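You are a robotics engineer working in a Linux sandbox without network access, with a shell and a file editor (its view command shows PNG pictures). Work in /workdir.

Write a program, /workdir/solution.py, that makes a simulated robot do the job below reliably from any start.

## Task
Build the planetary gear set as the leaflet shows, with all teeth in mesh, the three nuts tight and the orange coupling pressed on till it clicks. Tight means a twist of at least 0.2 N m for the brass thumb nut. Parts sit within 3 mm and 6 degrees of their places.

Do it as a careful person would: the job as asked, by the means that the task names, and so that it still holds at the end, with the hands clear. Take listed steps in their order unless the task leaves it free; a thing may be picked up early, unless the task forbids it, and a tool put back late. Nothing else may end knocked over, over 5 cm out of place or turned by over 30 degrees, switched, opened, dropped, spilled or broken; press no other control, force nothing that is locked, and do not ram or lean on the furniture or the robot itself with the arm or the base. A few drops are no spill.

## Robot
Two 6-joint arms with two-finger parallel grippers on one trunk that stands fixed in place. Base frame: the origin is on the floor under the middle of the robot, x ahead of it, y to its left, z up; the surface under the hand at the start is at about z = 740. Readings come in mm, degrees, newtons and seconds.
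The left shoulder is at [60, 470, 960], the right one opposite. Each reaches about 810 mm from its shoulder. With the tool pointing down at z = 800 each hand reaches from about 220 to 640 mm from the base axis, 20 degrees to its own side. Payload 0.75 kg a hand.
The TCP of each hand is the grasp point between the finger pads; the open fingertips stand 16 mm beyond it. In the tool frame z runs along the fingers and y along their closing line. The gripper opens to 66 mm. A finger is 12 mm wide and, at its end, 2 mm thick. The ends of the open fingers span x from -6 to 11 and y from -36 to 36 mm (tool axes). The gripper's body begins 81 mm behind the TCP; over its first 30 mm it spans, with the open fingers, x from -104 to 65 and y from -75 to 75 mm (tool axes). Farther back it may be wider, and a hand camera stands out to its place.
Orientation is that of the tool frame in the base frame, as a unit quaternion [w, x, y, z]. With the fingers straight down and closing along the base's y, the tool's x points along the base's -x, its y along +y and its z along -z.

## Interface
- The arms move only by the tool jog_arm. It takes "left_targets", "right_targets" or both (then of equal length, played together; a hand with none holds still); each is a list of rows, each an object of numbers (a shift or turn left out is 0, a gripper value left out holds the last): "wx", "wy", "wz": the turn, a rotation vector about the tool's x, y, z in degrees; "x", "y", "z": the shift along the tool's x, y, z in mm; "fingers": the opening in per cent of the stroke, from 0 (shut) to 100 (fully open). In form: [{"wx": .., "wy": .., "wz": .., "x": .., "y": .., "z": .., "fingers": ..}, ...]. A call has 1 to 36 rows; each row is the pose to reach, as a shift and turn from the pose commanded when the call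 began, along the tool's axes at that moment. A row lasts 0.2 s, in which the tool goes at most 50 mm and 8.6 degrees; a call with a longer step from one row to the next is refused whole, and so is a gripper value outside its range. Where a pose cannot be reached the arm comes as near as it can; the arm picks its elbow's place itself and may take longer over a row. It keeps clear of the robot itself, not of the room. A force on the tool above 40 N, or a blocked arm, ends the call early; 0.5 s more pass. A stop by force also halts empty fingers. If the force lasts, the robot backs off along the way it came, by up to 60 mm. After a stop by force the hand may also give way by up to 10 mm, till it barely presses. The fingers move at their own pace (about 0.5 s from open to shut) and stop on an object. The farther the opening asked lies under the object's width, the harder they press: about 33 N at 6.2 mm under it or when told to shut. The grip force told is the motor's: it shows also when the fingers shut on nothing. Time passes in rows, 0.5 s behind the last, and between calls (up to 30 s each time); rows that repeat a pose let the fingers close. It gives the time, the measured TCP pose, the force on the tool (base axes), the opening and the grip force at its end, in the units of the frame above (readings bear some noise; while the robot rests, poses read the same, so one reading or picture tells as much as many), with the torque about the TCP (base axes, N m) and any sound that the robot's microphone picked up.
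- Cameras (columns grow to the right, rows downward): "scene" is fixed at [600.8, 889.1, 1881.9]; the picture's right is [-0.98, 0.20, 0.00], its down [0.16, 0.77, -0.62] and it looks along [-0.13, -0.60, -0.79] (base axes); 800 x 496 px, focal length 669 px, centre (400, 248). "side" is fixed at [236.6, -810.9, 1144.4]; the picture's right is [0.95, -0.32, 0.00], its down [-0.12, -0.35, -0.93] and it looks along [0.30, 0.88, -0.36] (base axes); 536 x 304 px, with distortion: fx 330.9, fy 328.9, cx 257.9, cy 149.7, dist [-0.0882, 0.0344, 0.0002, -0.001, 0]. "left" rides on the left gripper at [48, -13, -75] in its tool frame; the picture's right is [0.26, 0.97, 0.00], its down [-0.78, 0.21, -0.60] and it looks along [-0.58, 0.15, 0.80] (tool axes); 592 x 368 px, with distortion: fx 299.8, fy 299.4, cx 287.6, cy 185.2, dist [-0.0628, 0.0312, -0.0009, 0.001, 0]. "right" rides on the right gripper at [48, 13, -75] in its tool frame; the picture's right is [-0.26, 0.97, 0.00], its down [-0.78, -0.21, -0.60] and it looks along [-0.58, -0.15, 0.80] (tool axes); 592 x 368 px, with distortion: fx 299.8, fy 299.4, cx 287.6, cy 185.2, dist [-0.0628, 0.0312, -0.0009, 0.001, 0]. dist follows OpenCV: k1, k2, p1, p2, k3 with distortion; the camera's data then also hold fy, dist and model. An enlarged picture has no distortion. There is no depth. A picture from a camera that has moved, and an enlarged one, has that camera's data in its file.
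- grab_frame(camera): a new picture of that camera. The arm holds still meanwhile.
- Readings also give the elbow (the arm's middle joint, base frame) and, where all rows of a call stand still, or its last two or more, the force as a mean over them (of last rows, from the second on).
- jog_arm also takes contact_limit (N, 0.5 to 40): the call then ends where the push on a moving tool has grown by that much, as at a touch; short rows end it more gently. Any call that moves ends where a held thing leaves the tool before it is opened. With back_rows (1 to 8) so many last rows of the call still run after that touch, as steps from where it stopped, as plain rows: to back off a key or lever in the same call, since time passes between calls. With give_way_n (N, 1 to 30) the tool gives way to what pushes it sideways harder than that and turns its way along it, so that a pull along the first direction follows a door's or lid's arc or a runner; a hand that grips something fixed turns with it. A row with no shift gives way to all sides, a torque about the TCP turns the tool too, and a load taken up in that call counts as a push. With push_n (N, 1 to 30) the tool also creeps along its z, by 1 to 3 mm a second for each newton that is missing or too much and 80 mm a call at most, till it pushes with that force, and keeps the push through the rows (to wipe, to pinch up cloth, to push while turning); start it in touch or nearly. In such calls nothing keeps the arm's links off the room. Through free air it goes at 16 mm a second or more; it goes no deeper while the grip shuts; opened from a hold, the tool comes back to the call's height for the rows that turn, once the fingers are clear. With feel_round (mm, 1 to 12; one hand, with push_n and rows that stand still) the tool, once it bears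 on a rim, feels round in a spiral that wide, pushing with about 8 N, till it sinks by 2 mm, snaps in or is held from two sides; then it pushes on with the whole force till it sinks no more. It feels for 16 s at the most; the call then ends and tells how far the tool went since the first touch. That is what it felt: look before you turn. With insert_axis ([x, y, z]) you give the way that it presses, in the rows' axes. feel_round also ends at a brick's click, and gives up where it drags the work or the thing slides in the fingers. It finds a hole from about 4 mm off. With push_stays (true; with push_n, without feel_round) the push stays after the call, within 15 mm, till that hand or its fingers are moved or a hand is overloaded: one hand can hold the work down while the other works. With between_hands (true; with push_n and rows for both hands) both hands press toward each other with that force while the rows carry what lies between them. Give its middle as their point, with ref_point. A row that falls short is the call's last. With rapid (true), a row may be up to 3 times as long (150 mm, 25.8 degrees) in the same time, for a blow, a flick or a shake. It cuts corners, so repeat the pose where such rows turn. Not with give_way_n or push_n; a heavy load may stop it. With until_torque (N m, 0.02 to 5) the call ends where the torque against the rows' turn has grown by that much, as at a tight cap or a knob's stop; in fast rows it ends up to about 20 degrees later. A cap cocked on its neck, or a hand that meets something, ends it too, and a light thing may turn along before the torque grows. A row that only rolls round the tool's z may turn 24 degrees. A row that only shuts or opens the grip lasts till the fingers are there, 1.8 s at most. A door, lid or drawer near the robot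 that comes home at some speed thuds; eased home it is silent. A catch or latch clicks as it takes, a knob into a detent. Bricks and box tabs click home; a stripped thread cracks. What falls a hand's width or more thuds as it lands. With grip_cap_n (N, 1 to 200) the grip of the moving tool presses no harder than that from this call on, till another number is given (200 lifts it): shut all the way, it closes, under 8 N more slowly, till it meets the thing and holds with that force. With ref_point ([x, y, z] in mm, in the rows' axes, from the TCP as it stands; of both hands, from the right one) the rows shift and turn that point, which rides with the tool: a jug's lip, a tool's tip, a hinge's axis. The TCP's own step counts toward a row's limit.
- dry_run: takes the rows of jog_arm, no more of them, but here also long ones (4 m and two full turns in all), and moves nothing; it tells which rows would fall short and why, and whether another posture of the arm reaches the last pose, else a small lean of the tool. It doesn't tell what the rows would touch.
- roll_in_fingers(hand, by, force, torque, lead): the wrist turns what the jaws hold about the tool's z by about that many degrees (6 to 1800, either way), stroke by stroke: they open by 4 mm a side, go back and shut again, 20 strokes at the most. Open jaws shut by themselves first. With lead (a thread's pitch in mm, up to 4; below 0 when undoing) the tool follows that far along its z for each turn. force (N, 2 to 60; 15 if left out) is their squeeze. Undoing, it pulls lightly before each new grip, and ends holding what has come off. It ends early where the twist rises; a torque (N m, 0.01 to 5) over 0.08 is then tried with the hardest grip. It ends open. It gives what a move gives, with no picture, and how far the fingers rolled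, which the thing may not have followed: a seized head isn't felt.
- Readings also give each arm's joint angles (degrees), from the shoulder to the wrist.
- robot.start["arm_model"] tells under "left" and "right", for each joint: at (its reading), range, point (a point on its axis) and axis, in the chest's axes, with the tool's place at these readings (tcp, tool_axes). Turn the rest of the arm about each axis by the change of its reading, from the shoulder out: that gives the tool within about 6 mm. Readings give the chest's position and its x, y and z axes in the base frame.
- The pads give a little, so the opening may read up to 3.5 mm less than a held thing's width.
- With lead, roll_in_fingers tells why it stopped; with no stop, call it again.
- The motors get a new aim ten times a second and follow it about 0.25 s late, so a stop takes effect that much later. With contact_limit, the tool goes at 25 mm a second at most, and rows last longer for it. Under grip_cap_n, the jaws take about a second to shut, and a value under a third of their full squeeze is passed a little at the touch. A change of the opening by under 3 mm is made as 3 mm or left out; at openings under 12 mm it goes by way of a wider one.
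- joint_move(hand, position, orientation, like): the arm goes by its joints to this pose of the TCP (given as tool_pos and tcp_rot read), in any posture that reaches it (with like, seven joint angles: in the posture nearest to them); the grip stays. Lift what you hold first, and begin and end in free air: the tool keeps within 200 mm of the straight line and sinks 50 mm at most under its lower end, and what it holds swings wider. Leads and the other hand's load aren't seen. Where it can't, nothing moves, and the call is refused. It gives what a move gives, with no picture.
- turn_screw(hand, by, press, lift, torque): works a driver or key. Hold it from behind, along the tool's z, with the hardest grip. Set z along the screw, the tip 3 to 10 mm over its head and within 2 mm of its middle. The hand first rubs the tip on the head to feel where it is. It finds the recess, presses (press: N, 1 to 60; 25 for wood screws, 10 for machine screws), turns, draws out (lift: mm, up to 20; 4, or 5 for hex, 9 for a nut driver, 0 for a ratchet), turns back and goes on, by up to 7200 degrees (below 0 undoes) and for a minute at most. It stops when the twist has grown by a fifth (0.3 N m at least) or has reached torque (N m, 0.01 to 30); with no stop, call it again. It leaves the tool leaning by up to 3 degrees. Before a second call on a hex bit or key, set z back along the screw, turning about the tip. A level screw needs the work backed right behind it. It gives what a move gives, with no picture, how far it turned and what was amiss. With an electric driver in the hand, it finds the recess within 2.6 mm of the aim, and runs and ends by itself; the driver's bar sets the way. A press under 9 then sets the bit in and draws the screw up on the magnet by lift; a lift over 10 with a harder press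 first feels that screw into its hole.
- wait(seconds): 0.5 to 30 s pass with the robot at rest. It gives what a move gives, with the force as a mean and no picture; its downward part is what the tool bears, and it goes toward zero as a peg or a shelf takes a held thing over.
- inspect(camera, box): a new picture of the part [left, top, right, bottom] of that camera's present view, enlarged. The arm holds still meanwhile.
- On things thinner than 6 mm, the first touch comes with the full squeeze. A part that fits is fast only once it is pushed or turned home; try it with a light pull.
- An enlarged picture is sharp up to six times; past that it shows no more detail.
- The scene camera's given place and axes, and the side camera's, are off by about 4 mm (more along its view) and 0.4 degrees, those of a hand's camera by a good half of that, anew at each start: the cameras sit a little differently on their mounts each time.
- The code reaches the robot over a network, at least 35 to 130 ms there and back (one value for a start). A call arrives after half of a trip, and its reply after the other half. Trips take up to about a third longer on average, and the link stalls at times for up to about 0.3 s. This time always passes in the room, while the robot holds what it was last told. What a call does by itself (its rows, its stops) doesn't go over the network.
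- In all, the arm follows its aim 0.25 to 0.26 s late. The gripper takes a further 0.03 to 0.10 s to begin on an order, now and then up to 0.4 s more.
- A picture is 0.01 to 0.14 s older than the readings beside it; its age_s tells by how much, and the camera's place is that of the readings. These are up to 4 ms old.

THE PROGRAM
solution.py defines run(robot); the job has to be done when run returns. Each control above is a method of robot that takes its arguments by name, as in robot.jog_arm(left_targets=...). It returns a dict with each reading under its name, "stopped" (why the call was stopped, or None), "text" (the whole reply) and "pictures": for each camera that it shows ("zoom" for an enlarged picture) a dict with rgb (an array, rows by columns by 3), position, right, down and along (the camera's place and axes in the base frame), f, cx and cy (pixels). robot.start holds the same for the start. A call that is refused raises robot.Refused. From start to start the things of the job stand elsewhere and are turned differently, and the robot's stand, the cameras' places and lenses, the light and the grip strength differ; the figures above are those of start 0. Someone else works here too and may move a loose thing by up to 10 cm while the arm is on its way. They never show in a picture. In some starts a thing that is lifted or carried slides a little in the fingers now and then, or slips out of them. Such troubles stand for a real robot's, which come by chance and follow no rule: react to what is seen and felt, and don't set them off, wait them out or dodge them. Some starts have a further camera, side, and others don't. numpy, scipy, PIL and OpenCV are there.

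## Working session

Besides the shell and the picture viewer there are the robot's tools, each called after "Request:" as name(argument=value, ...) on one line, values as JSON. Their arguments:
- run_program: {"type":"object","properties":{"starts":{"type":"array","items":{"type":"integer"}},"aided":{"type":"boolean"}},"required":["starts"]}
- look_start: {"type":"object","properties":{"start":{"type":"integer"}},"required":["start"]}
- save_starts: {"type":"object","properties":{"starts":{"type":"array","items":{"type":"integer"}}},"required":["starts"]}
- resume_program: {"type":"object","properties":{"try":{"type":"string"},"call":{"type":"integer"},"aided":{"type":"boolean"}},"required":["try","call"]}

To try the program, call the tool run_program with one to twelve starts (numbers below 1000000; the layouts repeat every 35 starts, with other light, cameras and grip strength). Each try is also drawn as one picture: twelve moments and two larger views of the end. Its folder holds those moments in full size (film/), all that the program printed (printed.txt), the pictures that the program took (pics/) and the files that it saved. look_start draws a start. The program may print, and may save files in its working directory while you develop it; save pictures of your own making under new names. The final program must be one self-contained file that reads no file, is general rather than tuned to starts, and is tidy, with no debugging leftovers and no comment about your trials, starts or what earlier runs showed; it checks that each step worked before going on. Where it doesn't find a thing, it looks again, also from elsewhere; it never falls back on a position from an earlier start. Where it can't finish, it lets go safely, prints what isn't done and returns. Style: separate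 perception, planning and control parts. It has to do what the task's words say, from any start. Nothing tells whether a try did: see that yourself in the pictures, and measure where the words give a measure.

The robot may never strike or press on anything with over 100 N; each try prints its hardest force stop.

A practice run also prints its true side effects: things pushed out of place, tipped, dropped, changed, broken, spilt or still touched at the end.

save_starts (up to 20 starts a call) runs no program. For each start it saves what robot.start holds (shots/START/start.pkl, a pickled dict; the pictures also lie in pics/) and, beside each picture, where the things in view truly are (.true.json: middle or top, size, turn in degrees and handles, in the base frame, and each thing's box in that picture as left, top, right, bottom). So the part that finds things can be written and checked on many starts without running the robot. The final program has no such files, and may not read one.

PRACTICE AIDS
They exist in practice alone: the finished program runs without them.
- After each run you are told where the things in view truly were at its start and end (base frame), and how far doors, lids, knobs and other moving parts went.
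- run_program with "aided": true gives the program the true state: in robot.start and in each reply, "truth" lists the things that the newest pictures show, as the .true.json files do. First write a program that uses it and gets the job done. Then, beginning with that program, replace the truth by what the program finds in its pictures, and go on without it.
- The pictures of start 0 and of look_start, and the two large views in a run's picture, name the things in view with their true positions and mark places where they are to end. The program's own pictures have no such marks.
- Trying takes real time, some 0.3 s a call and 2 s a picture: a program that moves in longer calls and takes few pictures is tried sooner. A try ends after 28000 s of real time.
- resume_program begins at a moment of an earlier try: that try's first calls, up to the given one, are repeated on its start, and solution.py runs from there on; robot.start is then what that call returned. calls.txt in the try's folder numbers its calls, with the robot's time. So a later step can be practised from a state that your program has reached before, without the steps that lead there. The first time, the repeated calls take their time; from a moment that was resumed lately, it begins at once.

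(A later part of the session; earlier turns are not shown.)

```bash
cd /workdir; cat src/j_arm.py src/k_hand.py
```

```text
# ======================================================================== control

class Arm:
    """One arm with its gripper and camera. It is told true poses, and makes up for the joints' sag and friction."""

    STIFFNESS = np.array([1.05, 4.0, 4.0, 1.0, 2.5, 0.5])        # of the joints, in N m a degree

    def __init__(self, robot, model):
        self.robot, self.model, self.side = robot, model, model.side
        start = robot.start['pictures'][self.side]
        self.lens = float(start['f']), np.array([start['cx'], start['cy']]), np.array(start['rgb'].shape[1::-1])
        self.extra_sag, self.extra_friction, self.sounds = np.zeros(6), np.zeros(6), []
        self.note(robot.start)
        self.lose_track()

    def read_pose(self, reply):
        w, x, y, z = reply[self.side + '_tcp_rot']
        return pose(Rotation.from_quat([x, y, z, w]).as_matrix(), reply[self.side + '_tool_pos'])

    def note(self, reply):
        self.reply, self.joints = reply, solve_joints(self.side, self.read_pose(reply))
        self.width, self.force = reply[self.side + '_gripper_width'], np.array(reply[self.side + '_wrist_force'])
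        self.sounds += re.findall(r'\w+', str(reply.get('heard', '')))

    @property
    def tool(self):
        return self.model.tool(self.joints)

    def droop(self, joints):
        """How far each joint sags from its command, and how far friction makes it trail."""
        load = shoulder_load(self.side, joints)
        sag = np.array([0, 0.139 * load + 0.06, 0.35, 0, 0, 0]) + self.extra_sag
        friction = np.array([0.12, 0.315 + 0.062 * abs(load), 0.3, 0.1, 0.25, 0.15]) + self.extra_friction
        return sag, np.maximum(friction, 0.03)

    def lose_track(self, stopped=False):
        """Guesses the commanded pose after a call that changed it by itself."""
        sag = 0 if stopped else self.droop(self.joints)[0]
        self.command, self.tracked = chain(self.side, self.joints - sag)[0], False

    def anchor(self):
        """In free air: tells the commanded pose outright, so that it is known again."""
        if not self.tracked:
            x, y, z, w = Rotation.from_matrix(self.command[:3, :3]).as_quat()
            try:
                self.note(self.robot.joint_move(hand=self.side, position=self.command[:3, 3].tolist(),
                                                orientation=[float(w), float(x), float(y), float(z)]))
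                self.tracked = True
            except self.robot.Refused:
                pass

    def send(self, commands, opening=None, **options):
        """Plays commanded poses as rows; gives the reason if the call was stopped."""
        steps = []
        for command in commands:
            steps += between(steps[-1] if steps else self.command, command, 48, 8.3)
        for first in range(0, len(steps), 36):
            rows = [dict(zip(('x', 'y', 'z', 'wx', 'wy', 'wz'), pose_twist(inverse(self.command) @ step).tolist()))
                    for step in steps[first:first + 36]]
            if opening is not None:
                rows[0]['fingers'] = float(np.clip(100 * opening / STROKE, 0, 100))
            self.note(self.robot.jog_arm(**{self.side + '_targets': rows}, **options))
            self.command = steps[first:first + 36][-1]
            if self.reply['stopped']:
                self.lose_track(stopped=True)
                return self.reply['stopped']
            if re.search(rf'out of reach[^(]* {len(rows)} \(', self.reply['text']):
                self.lose_track()
                return 'out of reach'
        return None

    def lead_for(self, joints, force):
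        """How far the joints' commands must lead for the fingertips to push with this force."""
        tool, points, axes = chain(self.side, joints)
        return np.cross(axes, apply(tool, Gripper.PINCH) - points) @ force / 1000 / self.STIFFNESS

    def follow(self, path, free=True, forces=None, **options):
        """Takes the tool along true poses, a row each, pushing with the given forces if any.

        Moves in free air teach the arm its sag and friction.
        """
        sag, friction = self.droop(self.joints)
        last = self.joints
        way = np.clip((solve_joints(self.side, self.command) + sag - last) / friction, -1, 1)
        commands = []
        for tool, force in zip(path, itertools.repeat(np.zeros(3)) if forces is None else forces):
            goal = self.model.joints_for(tool)
            (sag, friction), lead = self.droop(goal), self.lead_for(goal, force)
            way, last = np.clip(way + (goal - last) / 0.04, -1, 1), goal
            commands.append(chain(self.side, goal - sag + lead + np.clip(way + lead / 0.07, -1, 1) * friction)[0])
        stopped = self.send(commands, **options)
        if free and forces is None and not stopped:
            miss = (self.joints - last) * (np.abs(way) > 0.99)
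            scatter = np.clip(miss, -0.3, 0.3)
            self.extra_sag = np.clip(self.extra_sag + 0.3 * scatter + 0.8 * (miss - scatter), -4, 4)
            self.extra_friction = np.clip(self.extra_friction - 0.08 * scatter * way, -0.4, 0.5)
        return stopped

    def glide(self, goal, step=12.0, **options):
        """Moves straight to a pose, slowing down toward its end."""
        start = self.tool
        near = between(goal, start, min(step, 4.0), 1.5)[0]
        return self.follow(between(start, near, step) + between(near, goal, 2.0, 0.8), **options)

    def grip(self, opening, **options):
        """Moves the fingers alone."""
        return self.send([self.command], opening, **options)

    def look(self, points=None, margin=0.1):
        """A picture from the hand's camera, enlarged round the given points."""
        focal, centre, size = self.lens
        low, high = np.zeros(2), size
        if points is not None:
            seen = apply(inverse(self.tool @ self.model.mount), points)
            pixels = np.clip(seen[:, :2] / np.maximum(seen[:, 2:], 1) * focal + centre, 0, size)
            low, high = pixels.min(0), pixels.max(0)
        box = size * np.clip(np.max((high - low) / size) * (1 + 2 * margin), 1 / 6, 1)
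        corner = np.clip((low + high - box) / 2, 0, size - box)
        reply = self.robot.inspect(camera=self.side, box=[int(v) for v in np.r_[corner, corner + box]])
        picture = Picture(reply['pictures']['zoom'], self.model, self.width)
        self.joints = picture.joints
        return picture


class Mishap(Exception):
    """A step did not go as planned."""


class Hand(Arm):
    """What an arm does with the things on the bench: look at them, take them, carry them and set them down."""

    def __init__(self, robot, model, bench):
        super().__init__(robot, model)
        self.bench, self.partner, self.parked = bench, None, False
        self.held, self.hold, self.idle_sag = None, None, self.extra_sag

    def empty(self):
        """Takes note that the part is no longer in the fingers; gives that part."""
        thing, self.held, self.extra_sag = self.held, None, self.idle_sag
        thing.pose = self.tool @ self.hold
        return thing

    def stopped(self, reason):
        """Passes on why a call was stopped, unless the part has left the fingers."""
        if self.held and self.width < self.held.kind.grip[0] - 5.5:
            thing = self.empty()
            if not self.bench.in_housing(thing):
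                self.bench.lose(thing)
            raise Mishap(f'the {thing.kind.name} slipped out of the fingers')
        return reason

    def rise(self, height, step=8.0, **options):
        goal = within_reach(self.model, shifted(self.tool, UP * height), self.held.kind.weight if self.held else 0.0)
        return self.stopped(self.follow(between(self.tool, goal, step), free=False, **options))

    def ease(self):
        """Takes the push off whatever the hand bears on."""
        self.follow([self.tool] * 2, free=False)

    def go(self, goal, opening=None):
        for _ in range(3):
            self.anchor()
            path = route(self.model, self.tool, goal, self.bench, self.held, self.hold)
            if self.stopped(self.follow(path, opening=opening)) in (None, 'out of reach'):
                return
            self.rise(20)
        raise Mishap(f'the {self.side} arm was stopped on its way')

    def park(self):
        if not self.parked:
            heading = -10 * np.sign(SHOULDERS[self.side][1])
            self.go(pose(leaning(heading), SHOULDERS[self.side] + polar(270, heading, 20)), STROKE)
            self.parked = True

    def travel(self, goal, opening=None):
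        self.partner.park()
        self.parked = False
        self.go(goal, opening)

    def view(self, point, distance, *manner):
        """Brings the camera to look at a point; tells whether the arm can."""
        tool = viewpoint(self.model, point, distance, *manner)
        if tool is not None:
            self.travel(tool, STROKE)
        return tool is not None

    def scan(self):
        """Takes a wide picture, and a closer one of each patch in it that no known thing accounts for."""
        bench, wide, tried = self.bench, self.look(), []

        def worth_a_look(patch):
            return (likely_kinds(patch, bench.missing()) and not bench.table.was_dismissed(patch)
                    and all(np.linalg.norm(patch.spot - old.spot) > 6 or patch.area < 0.7 * old.area for old in tried))

        while patch := next(filter(worth_a_look, strange_patches(wide, bench.things)), None):
            tried.append(patch)
            close = self.look(ball(patch.spot, patch.radius + 22), 0.0)
            if thing := identify(bench, wide, close, patch, likely_kinds(patch, bench.missing())):
                bench.add(thing)
            else:
                bench.table.dismissed.append(patch)
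        bench.table.note(wide, bench.things)

    def hover(self, thing, grasp):
        """Goes over a thing with open fingers; gives a picture of it."""
        rise = max(45.0, 25 + min(thing.kind.height, 71) - thing.kind.grip[1])
        obstacles = np.vstack([self.bench.obstacles(), self.bench.table.clutter])
        self.travel(hover_pose(self.model, grasp_pose(thing.kind, thing.pose, *grasp[1:]), rise, obstacles), STROKE)
        return self.look(np.vstack([thing.bounds, ball(thing.position, 30)]), 0.15)

    def close_on(self, thing, grasp):
        """Comes down round a thing from over it and grips it."""
        kind, tool = thing.kind, grasp_pose(thing.kind, thing.pose, *grasp[1:])
        opening = min(STROKE, kind.grip[0] + 12)
        over = shifted(tool, UP * max(13 + min(kind.height, 71) - kind.grip[1], self.tool[2, 3] - tool[2, 3] - 25))
        stopped = self.follow(between(self.tool, within_reach(self.model, over), 8), opening=opening) or self.glide(tool, 8)
        for least in (1.6, 2.5, 3.0):
            if not stopped and least < np.linalg.norm((self.tool - tool)[:3, 3]) < 8:
                stopped = self.follow([tool] * 2)
        if not stopped and np.linalg.norm((self.tool - tool)[:3, 3]) < 4:
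            self.hold, self.idle_sag = inverse(self.tool) @ thing.pose, self.extra_sag
            self.grip(0)
            if abs(self.width - kind.grip[0] + 0.7) < 3.5:
                if not grasp.side:
                    self.hold[1, 3] -= apply(self.hold, [0, 0, kind.grip[1]])[1]
                return
            self.grip(opening)
        self.rise(45)
        raise Mishap(f'the fingers missed the {kind.name}')

    def find_again(self, thing, grasp):
        """Looks at a part from over it, and makes sure that it still stands where it did."""
        fit = self.bench.see_loose(self.hover(thing, grasp), thing)
        if fit.score < 0.5:
            self.bench.lose(thing)
            raise Mishap(f'the {thing.kind.name} is not where it was')
        thing.pose = fit.pose

    def take(self, thing, grasp):
        self.find_again(thing, grasp)
        self.close_on(thing, grasp)
        self.held = thing
        self.stopped(self.glide(within_reach(self.model, shifted(self.tool, UP * 35), thing.kind.weight), 8))
        self.see_held()

    def see_held(self):
        """Measures how the part sits in the fingers."""
        self.held.pose = self.tool @ self.hold
        picture = self.look(self.held.bounds, 0.15)
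        fit = self.bench.see_held(picture, self.held, self.hold)
        if fit.score > 0.35:
            self.hold = inverse(picture.tool) @ fit.pose
        self.held.pose = picture.tool @ self.hold

    def over(self, goal, height):
        """The tool's pose that holds the part at this height over its goal."""
        return shifted(goal, UP * height) @ inverse(self.hold)

    def offset(self, goal):
        """The twist from the goal to the part in the fingers."""
        return pose_twist(inverse(goal) @ self.tool @ self.hold)

    def height(self, goal):
        """How far the highest side of the part in the fingers stands over its goal."""
        offset = self.offset(goal)
        return offset[2] + self.held.kind.radius * math.radians(max(0.0, np.linalg.norm(offset[3:5]) - 1.5))

    def sink(self, goal, height, step=2.0):
        return self.stopped(self.follow(between(self.tool, self.over(goal, height), step, 1.0), free=False))

    def let_go(self, spare):
        """Opens the fingers a little and draws them off the part that they held."""
        thing = self.empty()
        self.ease()
        self.grip(thing.kind.grip[0] + spare)
        self.rise(min(thing.kind.height, 71) - thing.kind.grip[1] + 25, 5.0)
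        self.anchor()

    def set_down(self, goal):
        thing = self.held
        self.travel(self.over(goal, 25))
        self.see_held()
        self.sink(goal, 6, 5.0)
        self.sink(goal, -3)
        if self.offset(goal)[2] > 2.5:
            self.sink(goal, -6)
        if self.offset(goal)[2] > 4:
            self.bench.table.keep_off(goal[:3, 3])
            raise Mishap(f'the {thing.kind.name} does not come down on the table')
        self.let_go(10)
        thing.pose = pose(aligning(thing.pose[:3, 2], goal[:3, 2]) @ thing.pose[:3, :3], [*thing.position[:2], goal[2, 3]])

    def carry(self, move):
        self.take(move.thing, move.grasp)
        self.set_down(move.goal)

    def pull(self, thing, shift):
        """Draws the thing in the fingers over the table, leaning into its friction bit by bit."""
        start, way, lead = self.tool, unit(shift), np.zeros(6)
        for _ in range(int(np.linalg.norm(shift) / 6) + 12):
            done = (self.tool - start)[:3, 3] @ way
            left = np.linalg.norm(shift) - done
            if left < 4 or self.width < thing.kind.grip[0] - 5:
                break
            aim = self.model.joints_for(shifted(start, way * (done + min(left, 14))))
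            if self.send(between(self.command, chain(self.side, aim - self.droop(aim)[0] + lead)[0], 7, 2)):
                lead = np.zeros(6)
            else:
                lead = lead + 0.6 * (aim - self.joints)
        self.held = thing
        self.let_go(12)
        thing.pose = upright([*thing.position[:2], TABLE], yaw_of(thing.pose))


class Builder(Hand):
    """A hand that also puts parts into the housing."""

    def see_goal(self, goal):
        """The place for the held part, as a new picture shows it."""
        picture = self.look()
        self.held.pose = picture.tool @ self.hold
        self.bench.see_assembly(picture)
        return self.bench.slot_near(self.held.kind, goal)

    def line_up(self, goal, height):
        """Brings the part straight over its place, no lower than this height; gives that place."""
        for round_ in range(4):
            goal = self.see_goal(goal)
            offset = self.offset(goal)
            if not self.held.kind.pitch:
                goal, offset[5] = goal @ pose(about_z(offset[5])), 0.0
            if np.linalg.norm(offset[:2]) < 0.8 + 0.15 * round_ and np.abs(offset[3:]).max() < 0.7:
                break
            self.stopped(self.follow(between(self.tool, self.over(goal, np.clip(offset[2] - 1, height - 1.5, height + 2)), 1.5, 0.7)))
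        return goal

    def work_in(self, goal, width, force):
        """Presses the part lightly on what it caught on, and circles and twists it till it finds its way."""
        height, twist = self.height(goal), min(5.0, math.degrees(width / self.held.kind.radius))
        path, forces = [], []
        for step in range(17):
            swell = min(1, step / 3, (16 - step) / 3)
            place = upright(polar(width * swell, 45 * step, height), twist * swell * math.sin(1.25 * step))
            path.append(goal @ place @ inverse(self.hold))
            forces.append(-UP * force * min(1, (step + 1) / 2))
        self.stopped(self.follow(path, forces=forces))

    def sinks_to(self, goal, low):
        """Lowers the part toward a height; tells whether it has come down that far."""
        self.sink(goal, low)
        if self.held.kind.period or self.height(goal) > max(low + 3, 1.8):
            self.see_held()
        return self.height(goal) < max(low + 3.5, 1.8)

    def get_down(self, goal, low):
        """Lowers the part to a height, past whatever it catches on; gives its goal, which a gear may have turned."""
        for width, force, angle in ((1.5, 4, 0), (3.0, 6, 0), (1.5, 9, 9), (3.0, 9, -18)):
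            if self.sinks_to(goal, low):
                return goal
            height = self.height(goal)
            if angle and self.held.kind is SUN and abs(height - SUN.catches[-1]) < 1.5:
                self.sink(goal, height + 3)
                goal = goal @ pose(about_z(angle))
                self.sink(goal, height + 3)
                self.sink(goal, height - 1)
            self.work_in(goal, width, force)
        if self.sinks_to(goal, low):
            return goal
        raise Mishap(f'the {self.held.kind.name} caught on its way in')

    def lower(self, goal):
        kind = self.held.kind
        for catch in [catch for catch in kind.catches if catch < self.height(goal) + 2]:
            if self.height(goal) > catch + 12:
                self.stopped(self.glide(self.over(goal, catch + 6), 4, free=False))
                goal = self.line_up(goal, catch + 5)
            goal = self.get_down(goal, max(catch - 7, -3))
        while kind not in (NUT, COUPLING) and self.height(goal) > 1.8:
            goal = self.get_down(goal, max(self.height(goal) - 12, -3))
        return goal

    def press_home(self, goal):
        """Pushes the coupling on till it clicks."""
        for force in (8, 14, 20, 26, 32):
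            tool = self.over(goal, self.offset(goal)[2])
            self.stopped(self.follow([tool] * 4, forces=[-UP * force * share for share in (0.7, 0.85, 1, 1)]))
            if {'snap', 'click'} & set(self.sounds):
                return
        raise Mishap('the coupling does not click')

    def roll(self, angle, step, opening, **options):
        """Sets the fingers, then turns the hand about its own axis."""
        count = math.ceil(abs(angle) / step)
        rows = [{'fingers': 100 * opening / STROKE}] + [{'wz': angle * (row + 1) / count} for row in range(count)]
        self.note(self.robot.jog_arm(**{self.side + '_targets': rows}, **options))
        self.command = self.command @ pose(about_z(angle))
        if stopped := self.reply['stopped']:
            self.lose_track(stopped=True)
            self.ease()
        return stopped

    def take_new_hold(self, nut, goal):
        """Lets go of the nut, turns back and centres the fingers on it; gives its height over its seat."""
        self.roll(-158 - solve_joints(self.side, self.command)[5], 23.9, 34)
        self.bench.see_assembly(self.look())
        goal = self.bench.slot_near(NUT, goal)
        fit = self.bench.see_mounted(self.look(apply(goal, ball(UP * 12, 22))), nut, goal)
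        offset = pose_twist(inverse(goal) @ fit.pose)
        if fit.score < 0.6 or np.linalg.norm(offset[:2]) > 2.5:
            raise Mishap('the nut is not on its stud')
        nut.pose = fit.pose
        middle = goal[:3, 3] + UP * (offset[2] + NUT.grip[1] + TIP - 0.5)
        if np.linalg.norm(self.tool[:3, 3] - middle) > 1.8:
            self.follow(between(self.tool, pose(aligning(self.tool[:3, 2], -UP) @ self.tool[:3, :3], middle), 1.5), free=False)
        return offset[2]

    def screw_down(self, nut, goal):
        """Runs the nut down its stud with a light grip, then tightens it slowly with a firm one."""
        self.ease()
        self.roll(158 - solve_joints(self.side, self.command)[5], 23.9, 22.5)
        heights = [self.take_new_hold(nut, goal)]
        while heights[-1] > 1.9 and (len(heights) < 4 or heights[-4] - heights[-1] > 0.6):
            self.roll(min(316, (heights[-1] - 1.3) * 360 / THREAD_PITCH), 23.9, 22.5)
            heights.append(self.take_new_hold(nut, goal))
        if heights[-1] > 3:
            raise Mishap('the nut does not run down its stud')
        for _ in range(6):
            if self.roll(155, 4.5, 0, until_torque=0.2) or self.roll(145, 4.5, 0, until_torque=0.2):
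                torques = []
                while len(torques) < 6 and (len(torques) < 3 or max(torques) < NUT_TORQUE):
                    self.roll(2.5, 3, 0)
                    torques.append(self.reply[self.side + '_torque'][2])
                self.ease()
                if max(torques) >= NUT_TORQUE:
                    return
            self.take_new_hold(nut, goal)
        raise Mishap('the nut does not come tight')

    def tighten(self, goal):
        """Screws the nut in the fingers down, and draws the hand off it."""
        nut = self.empty()
        try:
            self.screw_down(nut, goal)
        finally:
            self.grip(34)
            self.rise(45, 6)
            self.anchor()
            self.roll(-solve_joints(self.side, self.command)[5], 23.9, STROKE)

    def measure(self, thing, goal):
        """A close look at a part in the housing; gives its fit and its place."""
        picture = self.look(apply(goal, thing.kind.bounds), 0.3)
        self.bench.see_assembly(picture)
        goal = self.bench.slot_near(thing.kind, goal)
        return self.bench.see_mounted(picture, thing, goal), goal

    def inspect_mounted(self, thing, goal):
        """Steps back from a part that was let go in the housing, and makes sure that it sits in its place."""
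        self.rise(40, 14, opening=STROKE)
        best, slack = None, min(len(thing.failures), 2)
        for swing in (None, -30, 30):
            if swing:
                self.view(goal[:3, 3], 220, 12, swing)
            self.bench.see_assembly(self.look(self.bench.housing.bounds), learn=True)
            fit, goal = self.measure(thing, self.bench.slot_near(thing.kind, goal))
            if fit.score > (best.score - 0.05 if best else 0.45):
                best, thing.pose, offset = fit, fit.pose, pose_twist(inverse(goal) @ fit.pose)
                if np.abs(offset[:3]).max() < 1.9 + 0.4 * slack and np.linalg.norm(offset[3:5]) < 3 + slack:
                    thing.pose = upright([*fit.pose[:2, 3], goal[2, 3]], yaw_of(fit.pose))
                    return self.bench.set_mounted(thing)
        if not best:
            self.bench.lose(thing)
        raise Mishap(f'the {thing.kind.name} does not sit in its place')

    def check_mesh(self):
        """Measures how the planets' teeth stand. One on whose teeth the ring gear would land no longer counts as mounted."""
        bench, errors = self.bench, {}
        self.view(bench.housing.position + UP * PLANET.seat, 190)
        bench.see_assembly(self.look(bench.housing.bounds), learn=True)
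        for planet in bench.mounted(PLANET):
            fit = bench.see_mounted(self.look(planet.bounds, 0.3), planet, planet.pose)
            planet.pose = upright(planet.position, yaw_of(fit.pose))
            errors[planet] = abs(wrap(yaw_of(fit.pose) - bench.meshing_yaw(PLANET), PLANET.pitch))
        worst = max(errors, key=errors.get)
        worst.mounted = errors[worst] < 0.28 * PLANET.pitch
        return worst.mounted

    def bring(self, move):
        """Takes a part from the table and holds it straight over its place; gives that place."""
        thing, kind, yaw = move.thing, move.thing.kind, yaw_of(move.thing.pose)
        self.take(thing, move.grasp)
        goal = self.bench.slot_near(kind, move.goal @ pose(about_z(yaw_of(thing.pose) - yaw)))
        self.travel(self.over(goal, kind.catches[0] + 7))
        self.see_held()
        return self.line_up(goal, kind.catches[0] + 3)

    def take_again(self, move):
        """Grips a part that does not sit right in the housing and lifts it clear of what it caught on; gives its place."""
        thing, kind = move.thing, move.thing.kind
        self.find_again(thing, move.grasp)
        self.close_on(thing, move.grasp)
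        self.held = thing
        self.see_held()
        goal = self.bench.slot_near(kind, thing.pose)
        height = self.height(goal)
        if kind is NUT and height < 5.5:
            return goal
        if height > 1.8:
            height = min([catch for catch in kind.catches if catch > height - 4], default=height) + 2
        self.sink(goal, height + 2)
        self.see_held()
        return self.line_up(goal, height + 2)

    def mount(self, move):
        thing, kind, goal = move.thing, move.thing.kind, move.goal
        self.sounds = []
        try:
            goal = self.lower(self.take_again(move) if self.bench.in_housing(thing) else self.bring(move))
            if kind is COUPLING:
                self.press_home(goal)
        except Mishap:
            if self.held or kind in (NUT, COUPLING) or thing not in self.bench.things or not self.bench.in_housing(thing):
                raise
            self.grip(kind.grip[0] + 6)
            self.rise(kind.height + 25, 5.0)
        if self.held and kind is NUT:
            self.tighten(goal)
        elif self.held:
            self.let_go(6)
        self.inspect_mounted(thing, goal)
```

```bash
cd /workdir; cat src/l_job.py src/d_parts.py
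```

```text
# ======================================================================== the job

class Unfinished(Exception):
    """The job cannot go on."""


class Job:
    """The order of the work, and what to do when a step fails."""

    CALIBRATION_VIEWS = [(260, 20, 35, 30, 0), (260, 10, -35, -30, 0), (230, 0, 0, 50, -15), (230, 0, 0, -50, 15), (250, 35, 0, 0, 0)]

    def __init__(self, robot):
        models = [ArmModel(side) for side in ('left', 'right')]
        self.bench = Bench(models)
        self.hands = [Builder(robot, model, self.bench) for model in models]
        self.hands[0].partner, self.hands[1].partner = self.hands[::-1]
        self.builder = None

    def sight_housing(self, hand, aims):
        """Searches for the housing round these points; gives a picture of it and its fit."""
        for aim, swing in itertools.product(aims, (0, 25)):
            for _ in range(2):
                if not hand.view(np.array([*aim[:2], TABLE + 20]), 340, 0, swing):
                    break
                picture = hand.look()
                spots = [picture.on_level(picture.pixels(patch.spot), TABLE + 25) for patch in green_patches(picture)[:3]]
                fits = [fit_housing(picture, upright([*spot[:2], TABLE]), 55) for spot in spots]
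                if not fits:
                    break
                fit = max(fits, key=merit_of)
                if fit.score > 0.62 and fit.count > 200:
                    return picture, fit
                aim = spots[0]
        raise Unfinished('the housing was not found')

    def calibrate(self, hand):
        """Measures the housing from several sides, which tells the errors of the arm and its camera."""
        bench = self.bench
        aims = [(500, 90), (500, -150), (500, 300)]
        picture, fit = self.sight_housing(hand, [bench.housing.position] + aims if bench.housing else aims)
        if not bench.housing:
            bench.place_housing(fit.pose)
        bench.learn(picture, fit)
        for manner in self.CALIBRATION_VIEWS:
            if hand.view(bench.housing.position + UP * 50, *manner):
                picture = hand.look(ball(bench.housing.position + UP * 45, 95), 0.12)
                fit = fit_housing(picture, bench.housing.pose, 35, (-4, 0, 4))
                if fit.score > 0.55 and fit.count > 150:
                    bench.learn(picture, fit)

    def survey(self, hand, distance, patience, sought=None):
        """Looks over the table on this arm's side, each time from where most of it is still unseen.

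        What known things hide is looked at as often as patience tells. The survey ends when all of the sought kinds are found.
        """
        table, sign = self.bench.table, np.sign(SHOULDERS[hand.side][1])
        share = TableMap.WORK_AREA & (sign * TableMap.CELLS[..., 1] > -20)
        if hand.width < STROKE - 2:
            hand.park()
        wide = hand.look()
        views = [(view, table.would_search(wide, view @ hand.model.mount) & share) for view in survey_views(hand.model, distance)]
        while sought is None or set(sought) & set(self.bench.missing()):
            wanted = ~table.searched & (table.looks < patience)
            gains = np.array([np.sum(cells & wanted) * TableMap.CELL ** 2 for _, cells in views])
            if gains.max() < (1500 if sought else 7000):
                break
            ways = [np.abs(hand.model.joints_for(view) - hand.joints).max() for view, _ in views]
            hand.travel(views[int(np.argmax(gains / np.add(ways, 150)))][0], STROKE)
            hand.scan()

    def set_up(self):
        for hand in self.hands:
            hand.park()
        for hand in self.hands:
            self.calibrate(hand)
            self.survey(hand, 380, 1)
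        self.bench.table.conclude(self.bench.things)
        for hand in self.hands[::-1]:
            if self.bench.missing():
                self.survey(hand, 330, 2, self.bench.missing())
        self.bench.table.conclude(self.bench.things)
        self.builder = choose_builder(self.hands, self.bench)
        return True

    def search(self, kind):
        """Looks for a part: first round where one was lost, then over the whole table."""
        bench = self.bench
        bench.table.search_anew()
        for thing in [thing for thing in bench.lost if thing.kind is kind]:
            bench.lost.remove(thing)
            for distance, swing in ((330, 0), (300, 40), (300, -40)):
                hand = min(self.hands, key=lambda hand: reach_of(hand.side, thing.position) - 60 * (not hand.parked))
                if kind in bench.missing() and hand.view(np.array([*thing.position[:2], TABLE]), distance, -6, swing):
                    hand.scan()
        for distance in (380, 270):
            bench.table.search_anew()
            for hand in sorted(self.hands, key=lambda hand: hand.parked):
                if kind in bench.missing():
                    self.survey(hand, distance, 2, [kind])

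    def find_housing_again(self, hand):
        bench = self.bench
        for swing in (25, -25):
            hand.view(bench.housing.position + UP * 50, 260, 0, swing)
            picture = hand.look(bench.housing.bounds, 0.15)
            fit = fit_housing(picture, bench.housing.pose, 30, range(-30, 31, 4))
            if fit.score < 0.55:
                picture, fit = self.sight_housing(hand, [bench.housing.position])
            if swing > 0:
                bench.place_housing(fit.pose)
            bench.learn(picture, fit)

    def drag(self, plan):
        hand, thing, shift = plan.arm, plan.thing, plan.goal[:3, 3] - plan.thing.position
        if thing is self.bench.housing:
            if self.bench.see_assembly(hand.hover(thing, plan.grasp)).score < 0.4:
                return self.find_housing_again(hand)
        else:
            hand.find_again(thing, plan.grasp)
        hand.close_on(thing, plan.grasp)
        hand.pull(thing, shift)
        if thing is self.bench.housing:
            self.find_housing_again(hand)

    def perform(self, plan):
        """Carries a plan out, or first takes one part out of its way."""
        if plan.blockers:
            name = plan.thing.kind.name
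            plan = cheapest(plan_clearing(self.hands, self.builder, self.bench, blocker, plan.ground) for blocker in plan.blockers)
            if not plan:
                raise Unfinished(f'there is no room to move the {name}')
        try:
            {'mount': plan.arm.mount, 'carry': plan.arm.carry, 'drag': self.drag}[plan.action](plan)
        except Mishap:
            plan.thing.failures.append((plan.arm.side, plan.grasp.heading))
            raise

    def bring_housing(self):
        """Takes a step toward having the housing where the builder reaches all of it; tells whether it is there."""
        plan = plan_housing(self.hands, self.builder, self.bench)
        if not plan:
            raise Unfinished('the housing cannot be brought within reach')
        if plan.action:
            self.perform(plan)
        return not plan.action

    def advance(self, kind):
        """Takes a step toward mounting a part of this kind."""
        bench = self.bench
        if not bench.loose(kind):
            self.search(kind)
        if not bench.loose(kind):
            raise Unfinished(f'no {kind.name} was found')
        things = [thing for thing in bench.loose(kind) if bench.in_housing(thing)] or bench.loose(kind)
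        plan = plan_part(self.hands, self.builder, bench, things)
        if not plan:
            raise Unfinished(f'the {kind.name} cannot be taken')
        ring_is_next = kind is RING and plan.action == 'mount' and not plan.blockers and not bench.in_housing(plan.thing)
        if not ring_is_next or self.builder.check_mesh():
            self.perform(plan)

    def put_down(self):
        """Sets whatever a hand still holds down on the table."""
        for hand in self.hands:
            if thing := hand.held:
                thing.pose = hand.tool @ hand.hold
                clear = self.bench.housing.position[2] + thing.kind.seat + thing.kind.catches[0] + 10
                hand.rise(max(15.0, (clear - thing.position[2]) * self.bench.in_housing(thing)), 4)
                place = resting_place(hand.model, self.bench, thing, hand.hold)
                if place is None:
                    raise Unfinished(f'there is no room to set the {thing.kind.name} down')
                hand.set_down(place)

    def attempt(self, step, *arguments):
        """Clears up after what went wrong before, then tries a step; gives what the step tells."""
        try:
            self.put_down()
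            while self.bench.lost:
                self.search(self.bench.lost[0].kind)
            return step(*arguments)
        except Mishap as mishap:
            print(f'Trying again: {mishap}.')
            return False

    def remaining(self):
        return [kind for kind in LEAFLET if len(self.bench.mounted(kind)) < kind.count]

    def build(self):
        if not self.builder and not any(self.attempt(self.set_up) for _ in range(3)):
            raise Unfinished('the table could not be looked over')
        if len(self.bench.mounted()) == 1 and not any(self.attempt(self.bring_housing) for _ in range(16)):
            raise Unfinished('the housing does not come within reach')
        steps = collections.Counter()
        while self.remaining():
            kind = self.remaining()[0]
            steps[kind] += 1
            if steps[kind] > 14 + 4 * kind.count:
                raise Unfinished(f'the {kind.name} failed too often')
            self.attempt(self.advance, kind)

    def finish(self):
        """Lets go safely and takes the hands out of the way."""
        for step in [self.put_down] + [hand.park for hand in sorted(self.hands, key=lambda hand: hand.parked)]:
            try:
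                step()
            except (Mishap, Unfinished) as trouble:
                print(f'While letting go, {trouble}.')


def run(robot):
    job = Job(robot)
    try:
        job.build()
    except (Unfinished, Mishap, robot.Refused) as trouble:
        print(f'Stopping: {trouble}.')
    job.finish()
    left = [kind.name for kind in job.remaining()]
    print('Not mounted: ' + ', '.join(left) + '.' if left else 'The gear set is built.')


STUDS = [polar(66, angle)[:2] for angle in (60, 180, 300)]
PIN_HOLES = [polar(30, angle)[:2] for angle in (0, 120, 240)]


def eared_disc(low, high, bore=0.0, hole=3.35):
    """The outline that housing, ring gear and cover share: a round wall with an ear for each stud."""
    shape = Shape().solid(56, low, high, bore=bore)
    for stud in STUDS:
        angle = bearing_of(stud)
        shape.arc(56, high, start=angle + 12, end=angle + 108, count=20)
        shape.arc(9.9, high, stud, angle - 90, angle + 90, count=8).arc(hole, high, stud, count=8)
        shape.solid(10, low, high, stud, bore=hole).solid(6.5, low, high, stud * 56 / 66)
    return shape


def housing_shape():
    shape = eared_disc(0, 53.9, bore=46, hole=3).post(56, 14, 51, count=4)
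    shape.arc(46, 53.9, count=60).arcs((46, 30.1), (21.4, 34.7), (25.7, 35.8), count=24).solid(25.7, 30, 35.8, bore=21.6)
    shape.slab(-88, 80, -80, 80, 12)
    for stud in STUDS:
        shape.post(3, 57, 97, stud, count=8).arc(1.95, 101, stud, count=6).solid(3, 54, 101, stud)
    return shape


def spider(shape, hub, end, low, high):
    """Adds the three arms of the carrier or its top."""
    for hole in PIN_HOLES:
        along = pose(about_z(bearing_of(hole)))
        for side in (-end, end):
            shape.line(apply(along, [hub, side, high]), apply(along, [27, side, high]), count=5)
        shape.solid(end, low, high, hole * 0.5).solid(end - 2, low, high, hole * 0.6)
    return shape


def carrier_shape():
    shape = Shape().arcs((4, 44.1), (6, 41), (10, 24.7), count=18).post(6, 26, 40, count=4)
    shape.solid(6, 25, 41).solid(4, 41, 44.1).solid(10, 0, 24.7).solid(16, 10, 15.2)
    for hole in PIN_HOLES:
        shape.arc(5.15, 22.1, hole, count=12).arc(6.2, 23.1, hole, count=12).arc(10.05, 22.7, hole, count=20)
        shape.post(10, 11, 21, hole, count=3).solid(10, 10, 22.7, hole, bore=6.2)
    return spider(shape, 15, 9.5, 10, 15.2)


def carrier_top_shape():
    shape = Shape().arcs((9.5, 9.2), (15.05, 8.9), (9.5, 0.5), count=28).solid(15, 0, 8.9, bore=9.5)
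    for hole in PIN_HOLES:
        angle = bearing_of(hole)
        shape.arc(5.45, 3.7, hole, count=16).arc(9.5, 3.7, hole, angle - 90, angle + 90, count=12)
        shape.solid(9.5, 0, 3.7, hole, bore=5.45)
        along = pose(about_z(angle))
        for side in (-9.5, 9.5):
            shape.line(apply(along, [14, side, 3.7]), apply(along, [30, side, 3.7]), count=5)
        shape.solid(7.5, 0, 3.7, hole * 0.57)
    return shape


def bearing_shape(bore, radius, height, seal):
    shape = Shape().arcs((bore + 0.75, height), (seal[0], height), (seal[1], height), (radius - 1.05, height))
    shape.arcs((radius, height - 1), (radius, 0.9), (bore, 0.9), count=24).post(radius, 2, height - 2, count=3)
    return shape.solid(radius, 0.9, height - 1, bore=bore)


def pin_shape():
    return Shape().arcs((3.55, 33), (5, 30.8), (5, 1.5), count=24).post(5, 3, 29, count=10).solid(5, 1.5, 30.8).solid(3.55, 0, 33)


def bush_shape():
    shape = Shape().arcs((5.35, 17.1), (7.2, 16.6), (11, 1.6)).post(7.2, 3, 15, count=5)
    return shape.solid(7.2, 0, 16.6, bore=5.3).solid(11, 0, 1.6, bore=7)


def planet_shape():
    shape = Shape().arcs((8.25, 15.2), (12.4, 15.2), count=40).arc(7.45, 1.7, count=16)
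    return shape.solid(12.4, 0, 15.2, bore=7.6).solid(17, 0, 12, bore=13)


def ring_shape():
    return eared_disc(0, 18, bore=47.4).arc(47.4, 18, count=60).solid(48, 0, 15, bore=43.6)


def sun_shape():
    shape = Shape().arcs((3.1, 70.9), (4.7, 68.6), (6.4, 59.8), (7.4, 58.4), (8.5, 20.8), count=20).arc(12.4, 15.1, count=40)
    shape.post(7.4, 23, 57, count=8).solid(3.1, 68, 70.9).solid(4.7, 58, 68.6).solid(7.4, 20, 58.4).solid(8.5, 15, 20.8)
    return shape.solid(12.4, 0, 15.1).solid(17, 0, 12, bore=13)


def cover_shape():
    shape = eared_disc(0, 19.3).arcs((8.95, 27.2), (17.7, 31.2), (22.9, 31.6)).arc(23, 19.4, count=20)
    return shape.solid(23, 19, 31.6, bore=17.8).solid(18, 19, 27.2, bore=9)


def nut_shape():
    shape = Shape().arcs((3.35, 15), (12, 15), count=36).post(12.9, 2, 13, count=4)
    return shape.solid(12.9, 1, 14, bore=3.3).solid(12, 0, 15, bore=3.3)


def coupling_shape():
    shape = Shape().arcs((16.75, 29), (18.75, 27), (18.75, 17), count=40).post(18.75, 18, 26, count=3)
    return shape.solid(16.75, 27, 29).solid(18.75, 17, 27).solid(11, 0, 17)


def parts_block_shape():
    shape = Shape().slab(-107.5, 107.5, -26, 26, 16).arc(10.4, 16, (50.3, 0), count=16)
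    for x in (-87.5, -53.5, -19.5):
        shape.arc(5.4, 16, (x, 0), count=10)
    return shape


class Kind:
    """A kind of thing.

    grip: the width that the fingers hold and the height of their tips on the part;
    seat: the height of its foot in the housing;
    catches: the heights over its seat at which it may catch on its way down;
    period: the turn after which its outline is the same (0 for round parts);
    teeth: their number, on a gear that must be turned to mesh; weight: in newtons;
    hue: the logarithms of red and of blue over green on its top, counted from the table's.
    """

    def __init__(self, name, shape, grip=None, seat=0.0, catches=(), period=0, teeth=0, count=1, weight=0.8, hue=(-0.13, 0.25)):
        self.name, self.shape, self.grip, self.seat, self.catches = name, shape, grip, seat, catches
        self.period, self.teeth, self.count, self.weight, self.hue = period, teeth, count, weight, hue
        self.pitch = 360 / teeth if teeth else period
        self.radius, self.height = float(np.linalg.norm(shape.crown[:, :2], axis=1).max()), float(shape.crown[:, 2].max())
        self.bounds = np.array([polar(self.radius, angle, z) for angle in range(0, 360, 45) for z in (0, self.height)])


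HOUSING = Kind('gear housing', housing_shape(), (10, 42), period=360, weight=0)
PARTS_BLOCK = Kind('parts block', parts_block_shape(), period=360, hue=(-0.5, 0.5))
LARGE_BEARING = Kind('large bearing', bearing_shape(10, 21, 12, (13.3, 17.8)), (42, 6.5), 30, (5.8,))
CARRIER = Kind('planet carrier', carrier_shape(), (12, 29), 31, (11,), period=120, weight=1.9)
PIN = Kind('planet pin', pin_shape(), (10, 20), 46.5, (7.6,), count=3)
BUSH = Kind('bronze bush', bush_shape(), (14.4, 7), 54.2, (25,), count=3, hue=(0.17, -0.35))
PLANET = Kind('planet gear', planet_shape(), (33, 4), 56, (23, 15.4), teeth=15, count=3)
RING = Kind('ring gear', ring_shape(), (12, 5), 54, (47, 17.5), period=120, weight=5.8)
SUN = Kind('sun gear shaft', sun_shape(), (14.8, 34), 55.4, (18.8, 15), teeth=15, weight=1.8)
CARRIER_TOP = Kind('carrier top', carrier_top_shape(), (30, 4.2), 71.4, (55, 7.7), period=120)
COVER = Kind('housing cover', cover_shape(), (46, 22), 71.5, (40, 29), period=120, weight=3.4, hue=(-0.38, 0.12))
SMALL_BEARING = Kind('small bearing', bearing_shape(7.5, 17.5, 11, (10.55, 14.65)), (35, 5.3), 99.2, (28, 17), hue=(0.55, 0.03))
NUT = Kind('thumb nut', nut_shape(), (25.5, 4), 90.9, (12.5,), count=3, hue=(0.06, -0.55))
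COUPLING = Kind('orange coupling', coupling_shape(), (37.5, 17), 114.4, (12.2,), hue=(0.22, -0.12))
LEAFLET = [LARGE_BEARING, CARRIER, PIN, BUSH, PLANET, RING, SUN, CARRIER_TOP, COVER, SMALL_BEARING, NUT, COUPLING]
RIDGES = (11.0, 13.4, 14.4, 15.4), 15.15            # radii on a gear's hub and along its teeth's flat ridges; their height
THREAD_PITCH = 1.0
NUT_TORQUE = 0.3                                    # N m as read, of which the wrist's own friction takes up to 0.08


class Thing:
    """One part, where it was last seen."""

    def __init__(self, kind, placed):
        self.kind, self.pose, self.mounted = kind, placed, False
        self.failures = []                          # the arms and headings with which a step failed on it

    def gap_to(self, point):
        """How far, seen from above, a point lies from this thing."""
        return float(np.linalg.norm(self.crown[:, :2] - point[:2], axis=1).min())

    @property
    def position(self):
        return self.pose[:3, 3]

    @property
    def crown(self):
        return apply(self.pose, self.kind.shape.crown)

    @property
    def bounds(self):
        return apply(self.pose, self.kind.bounds)
```

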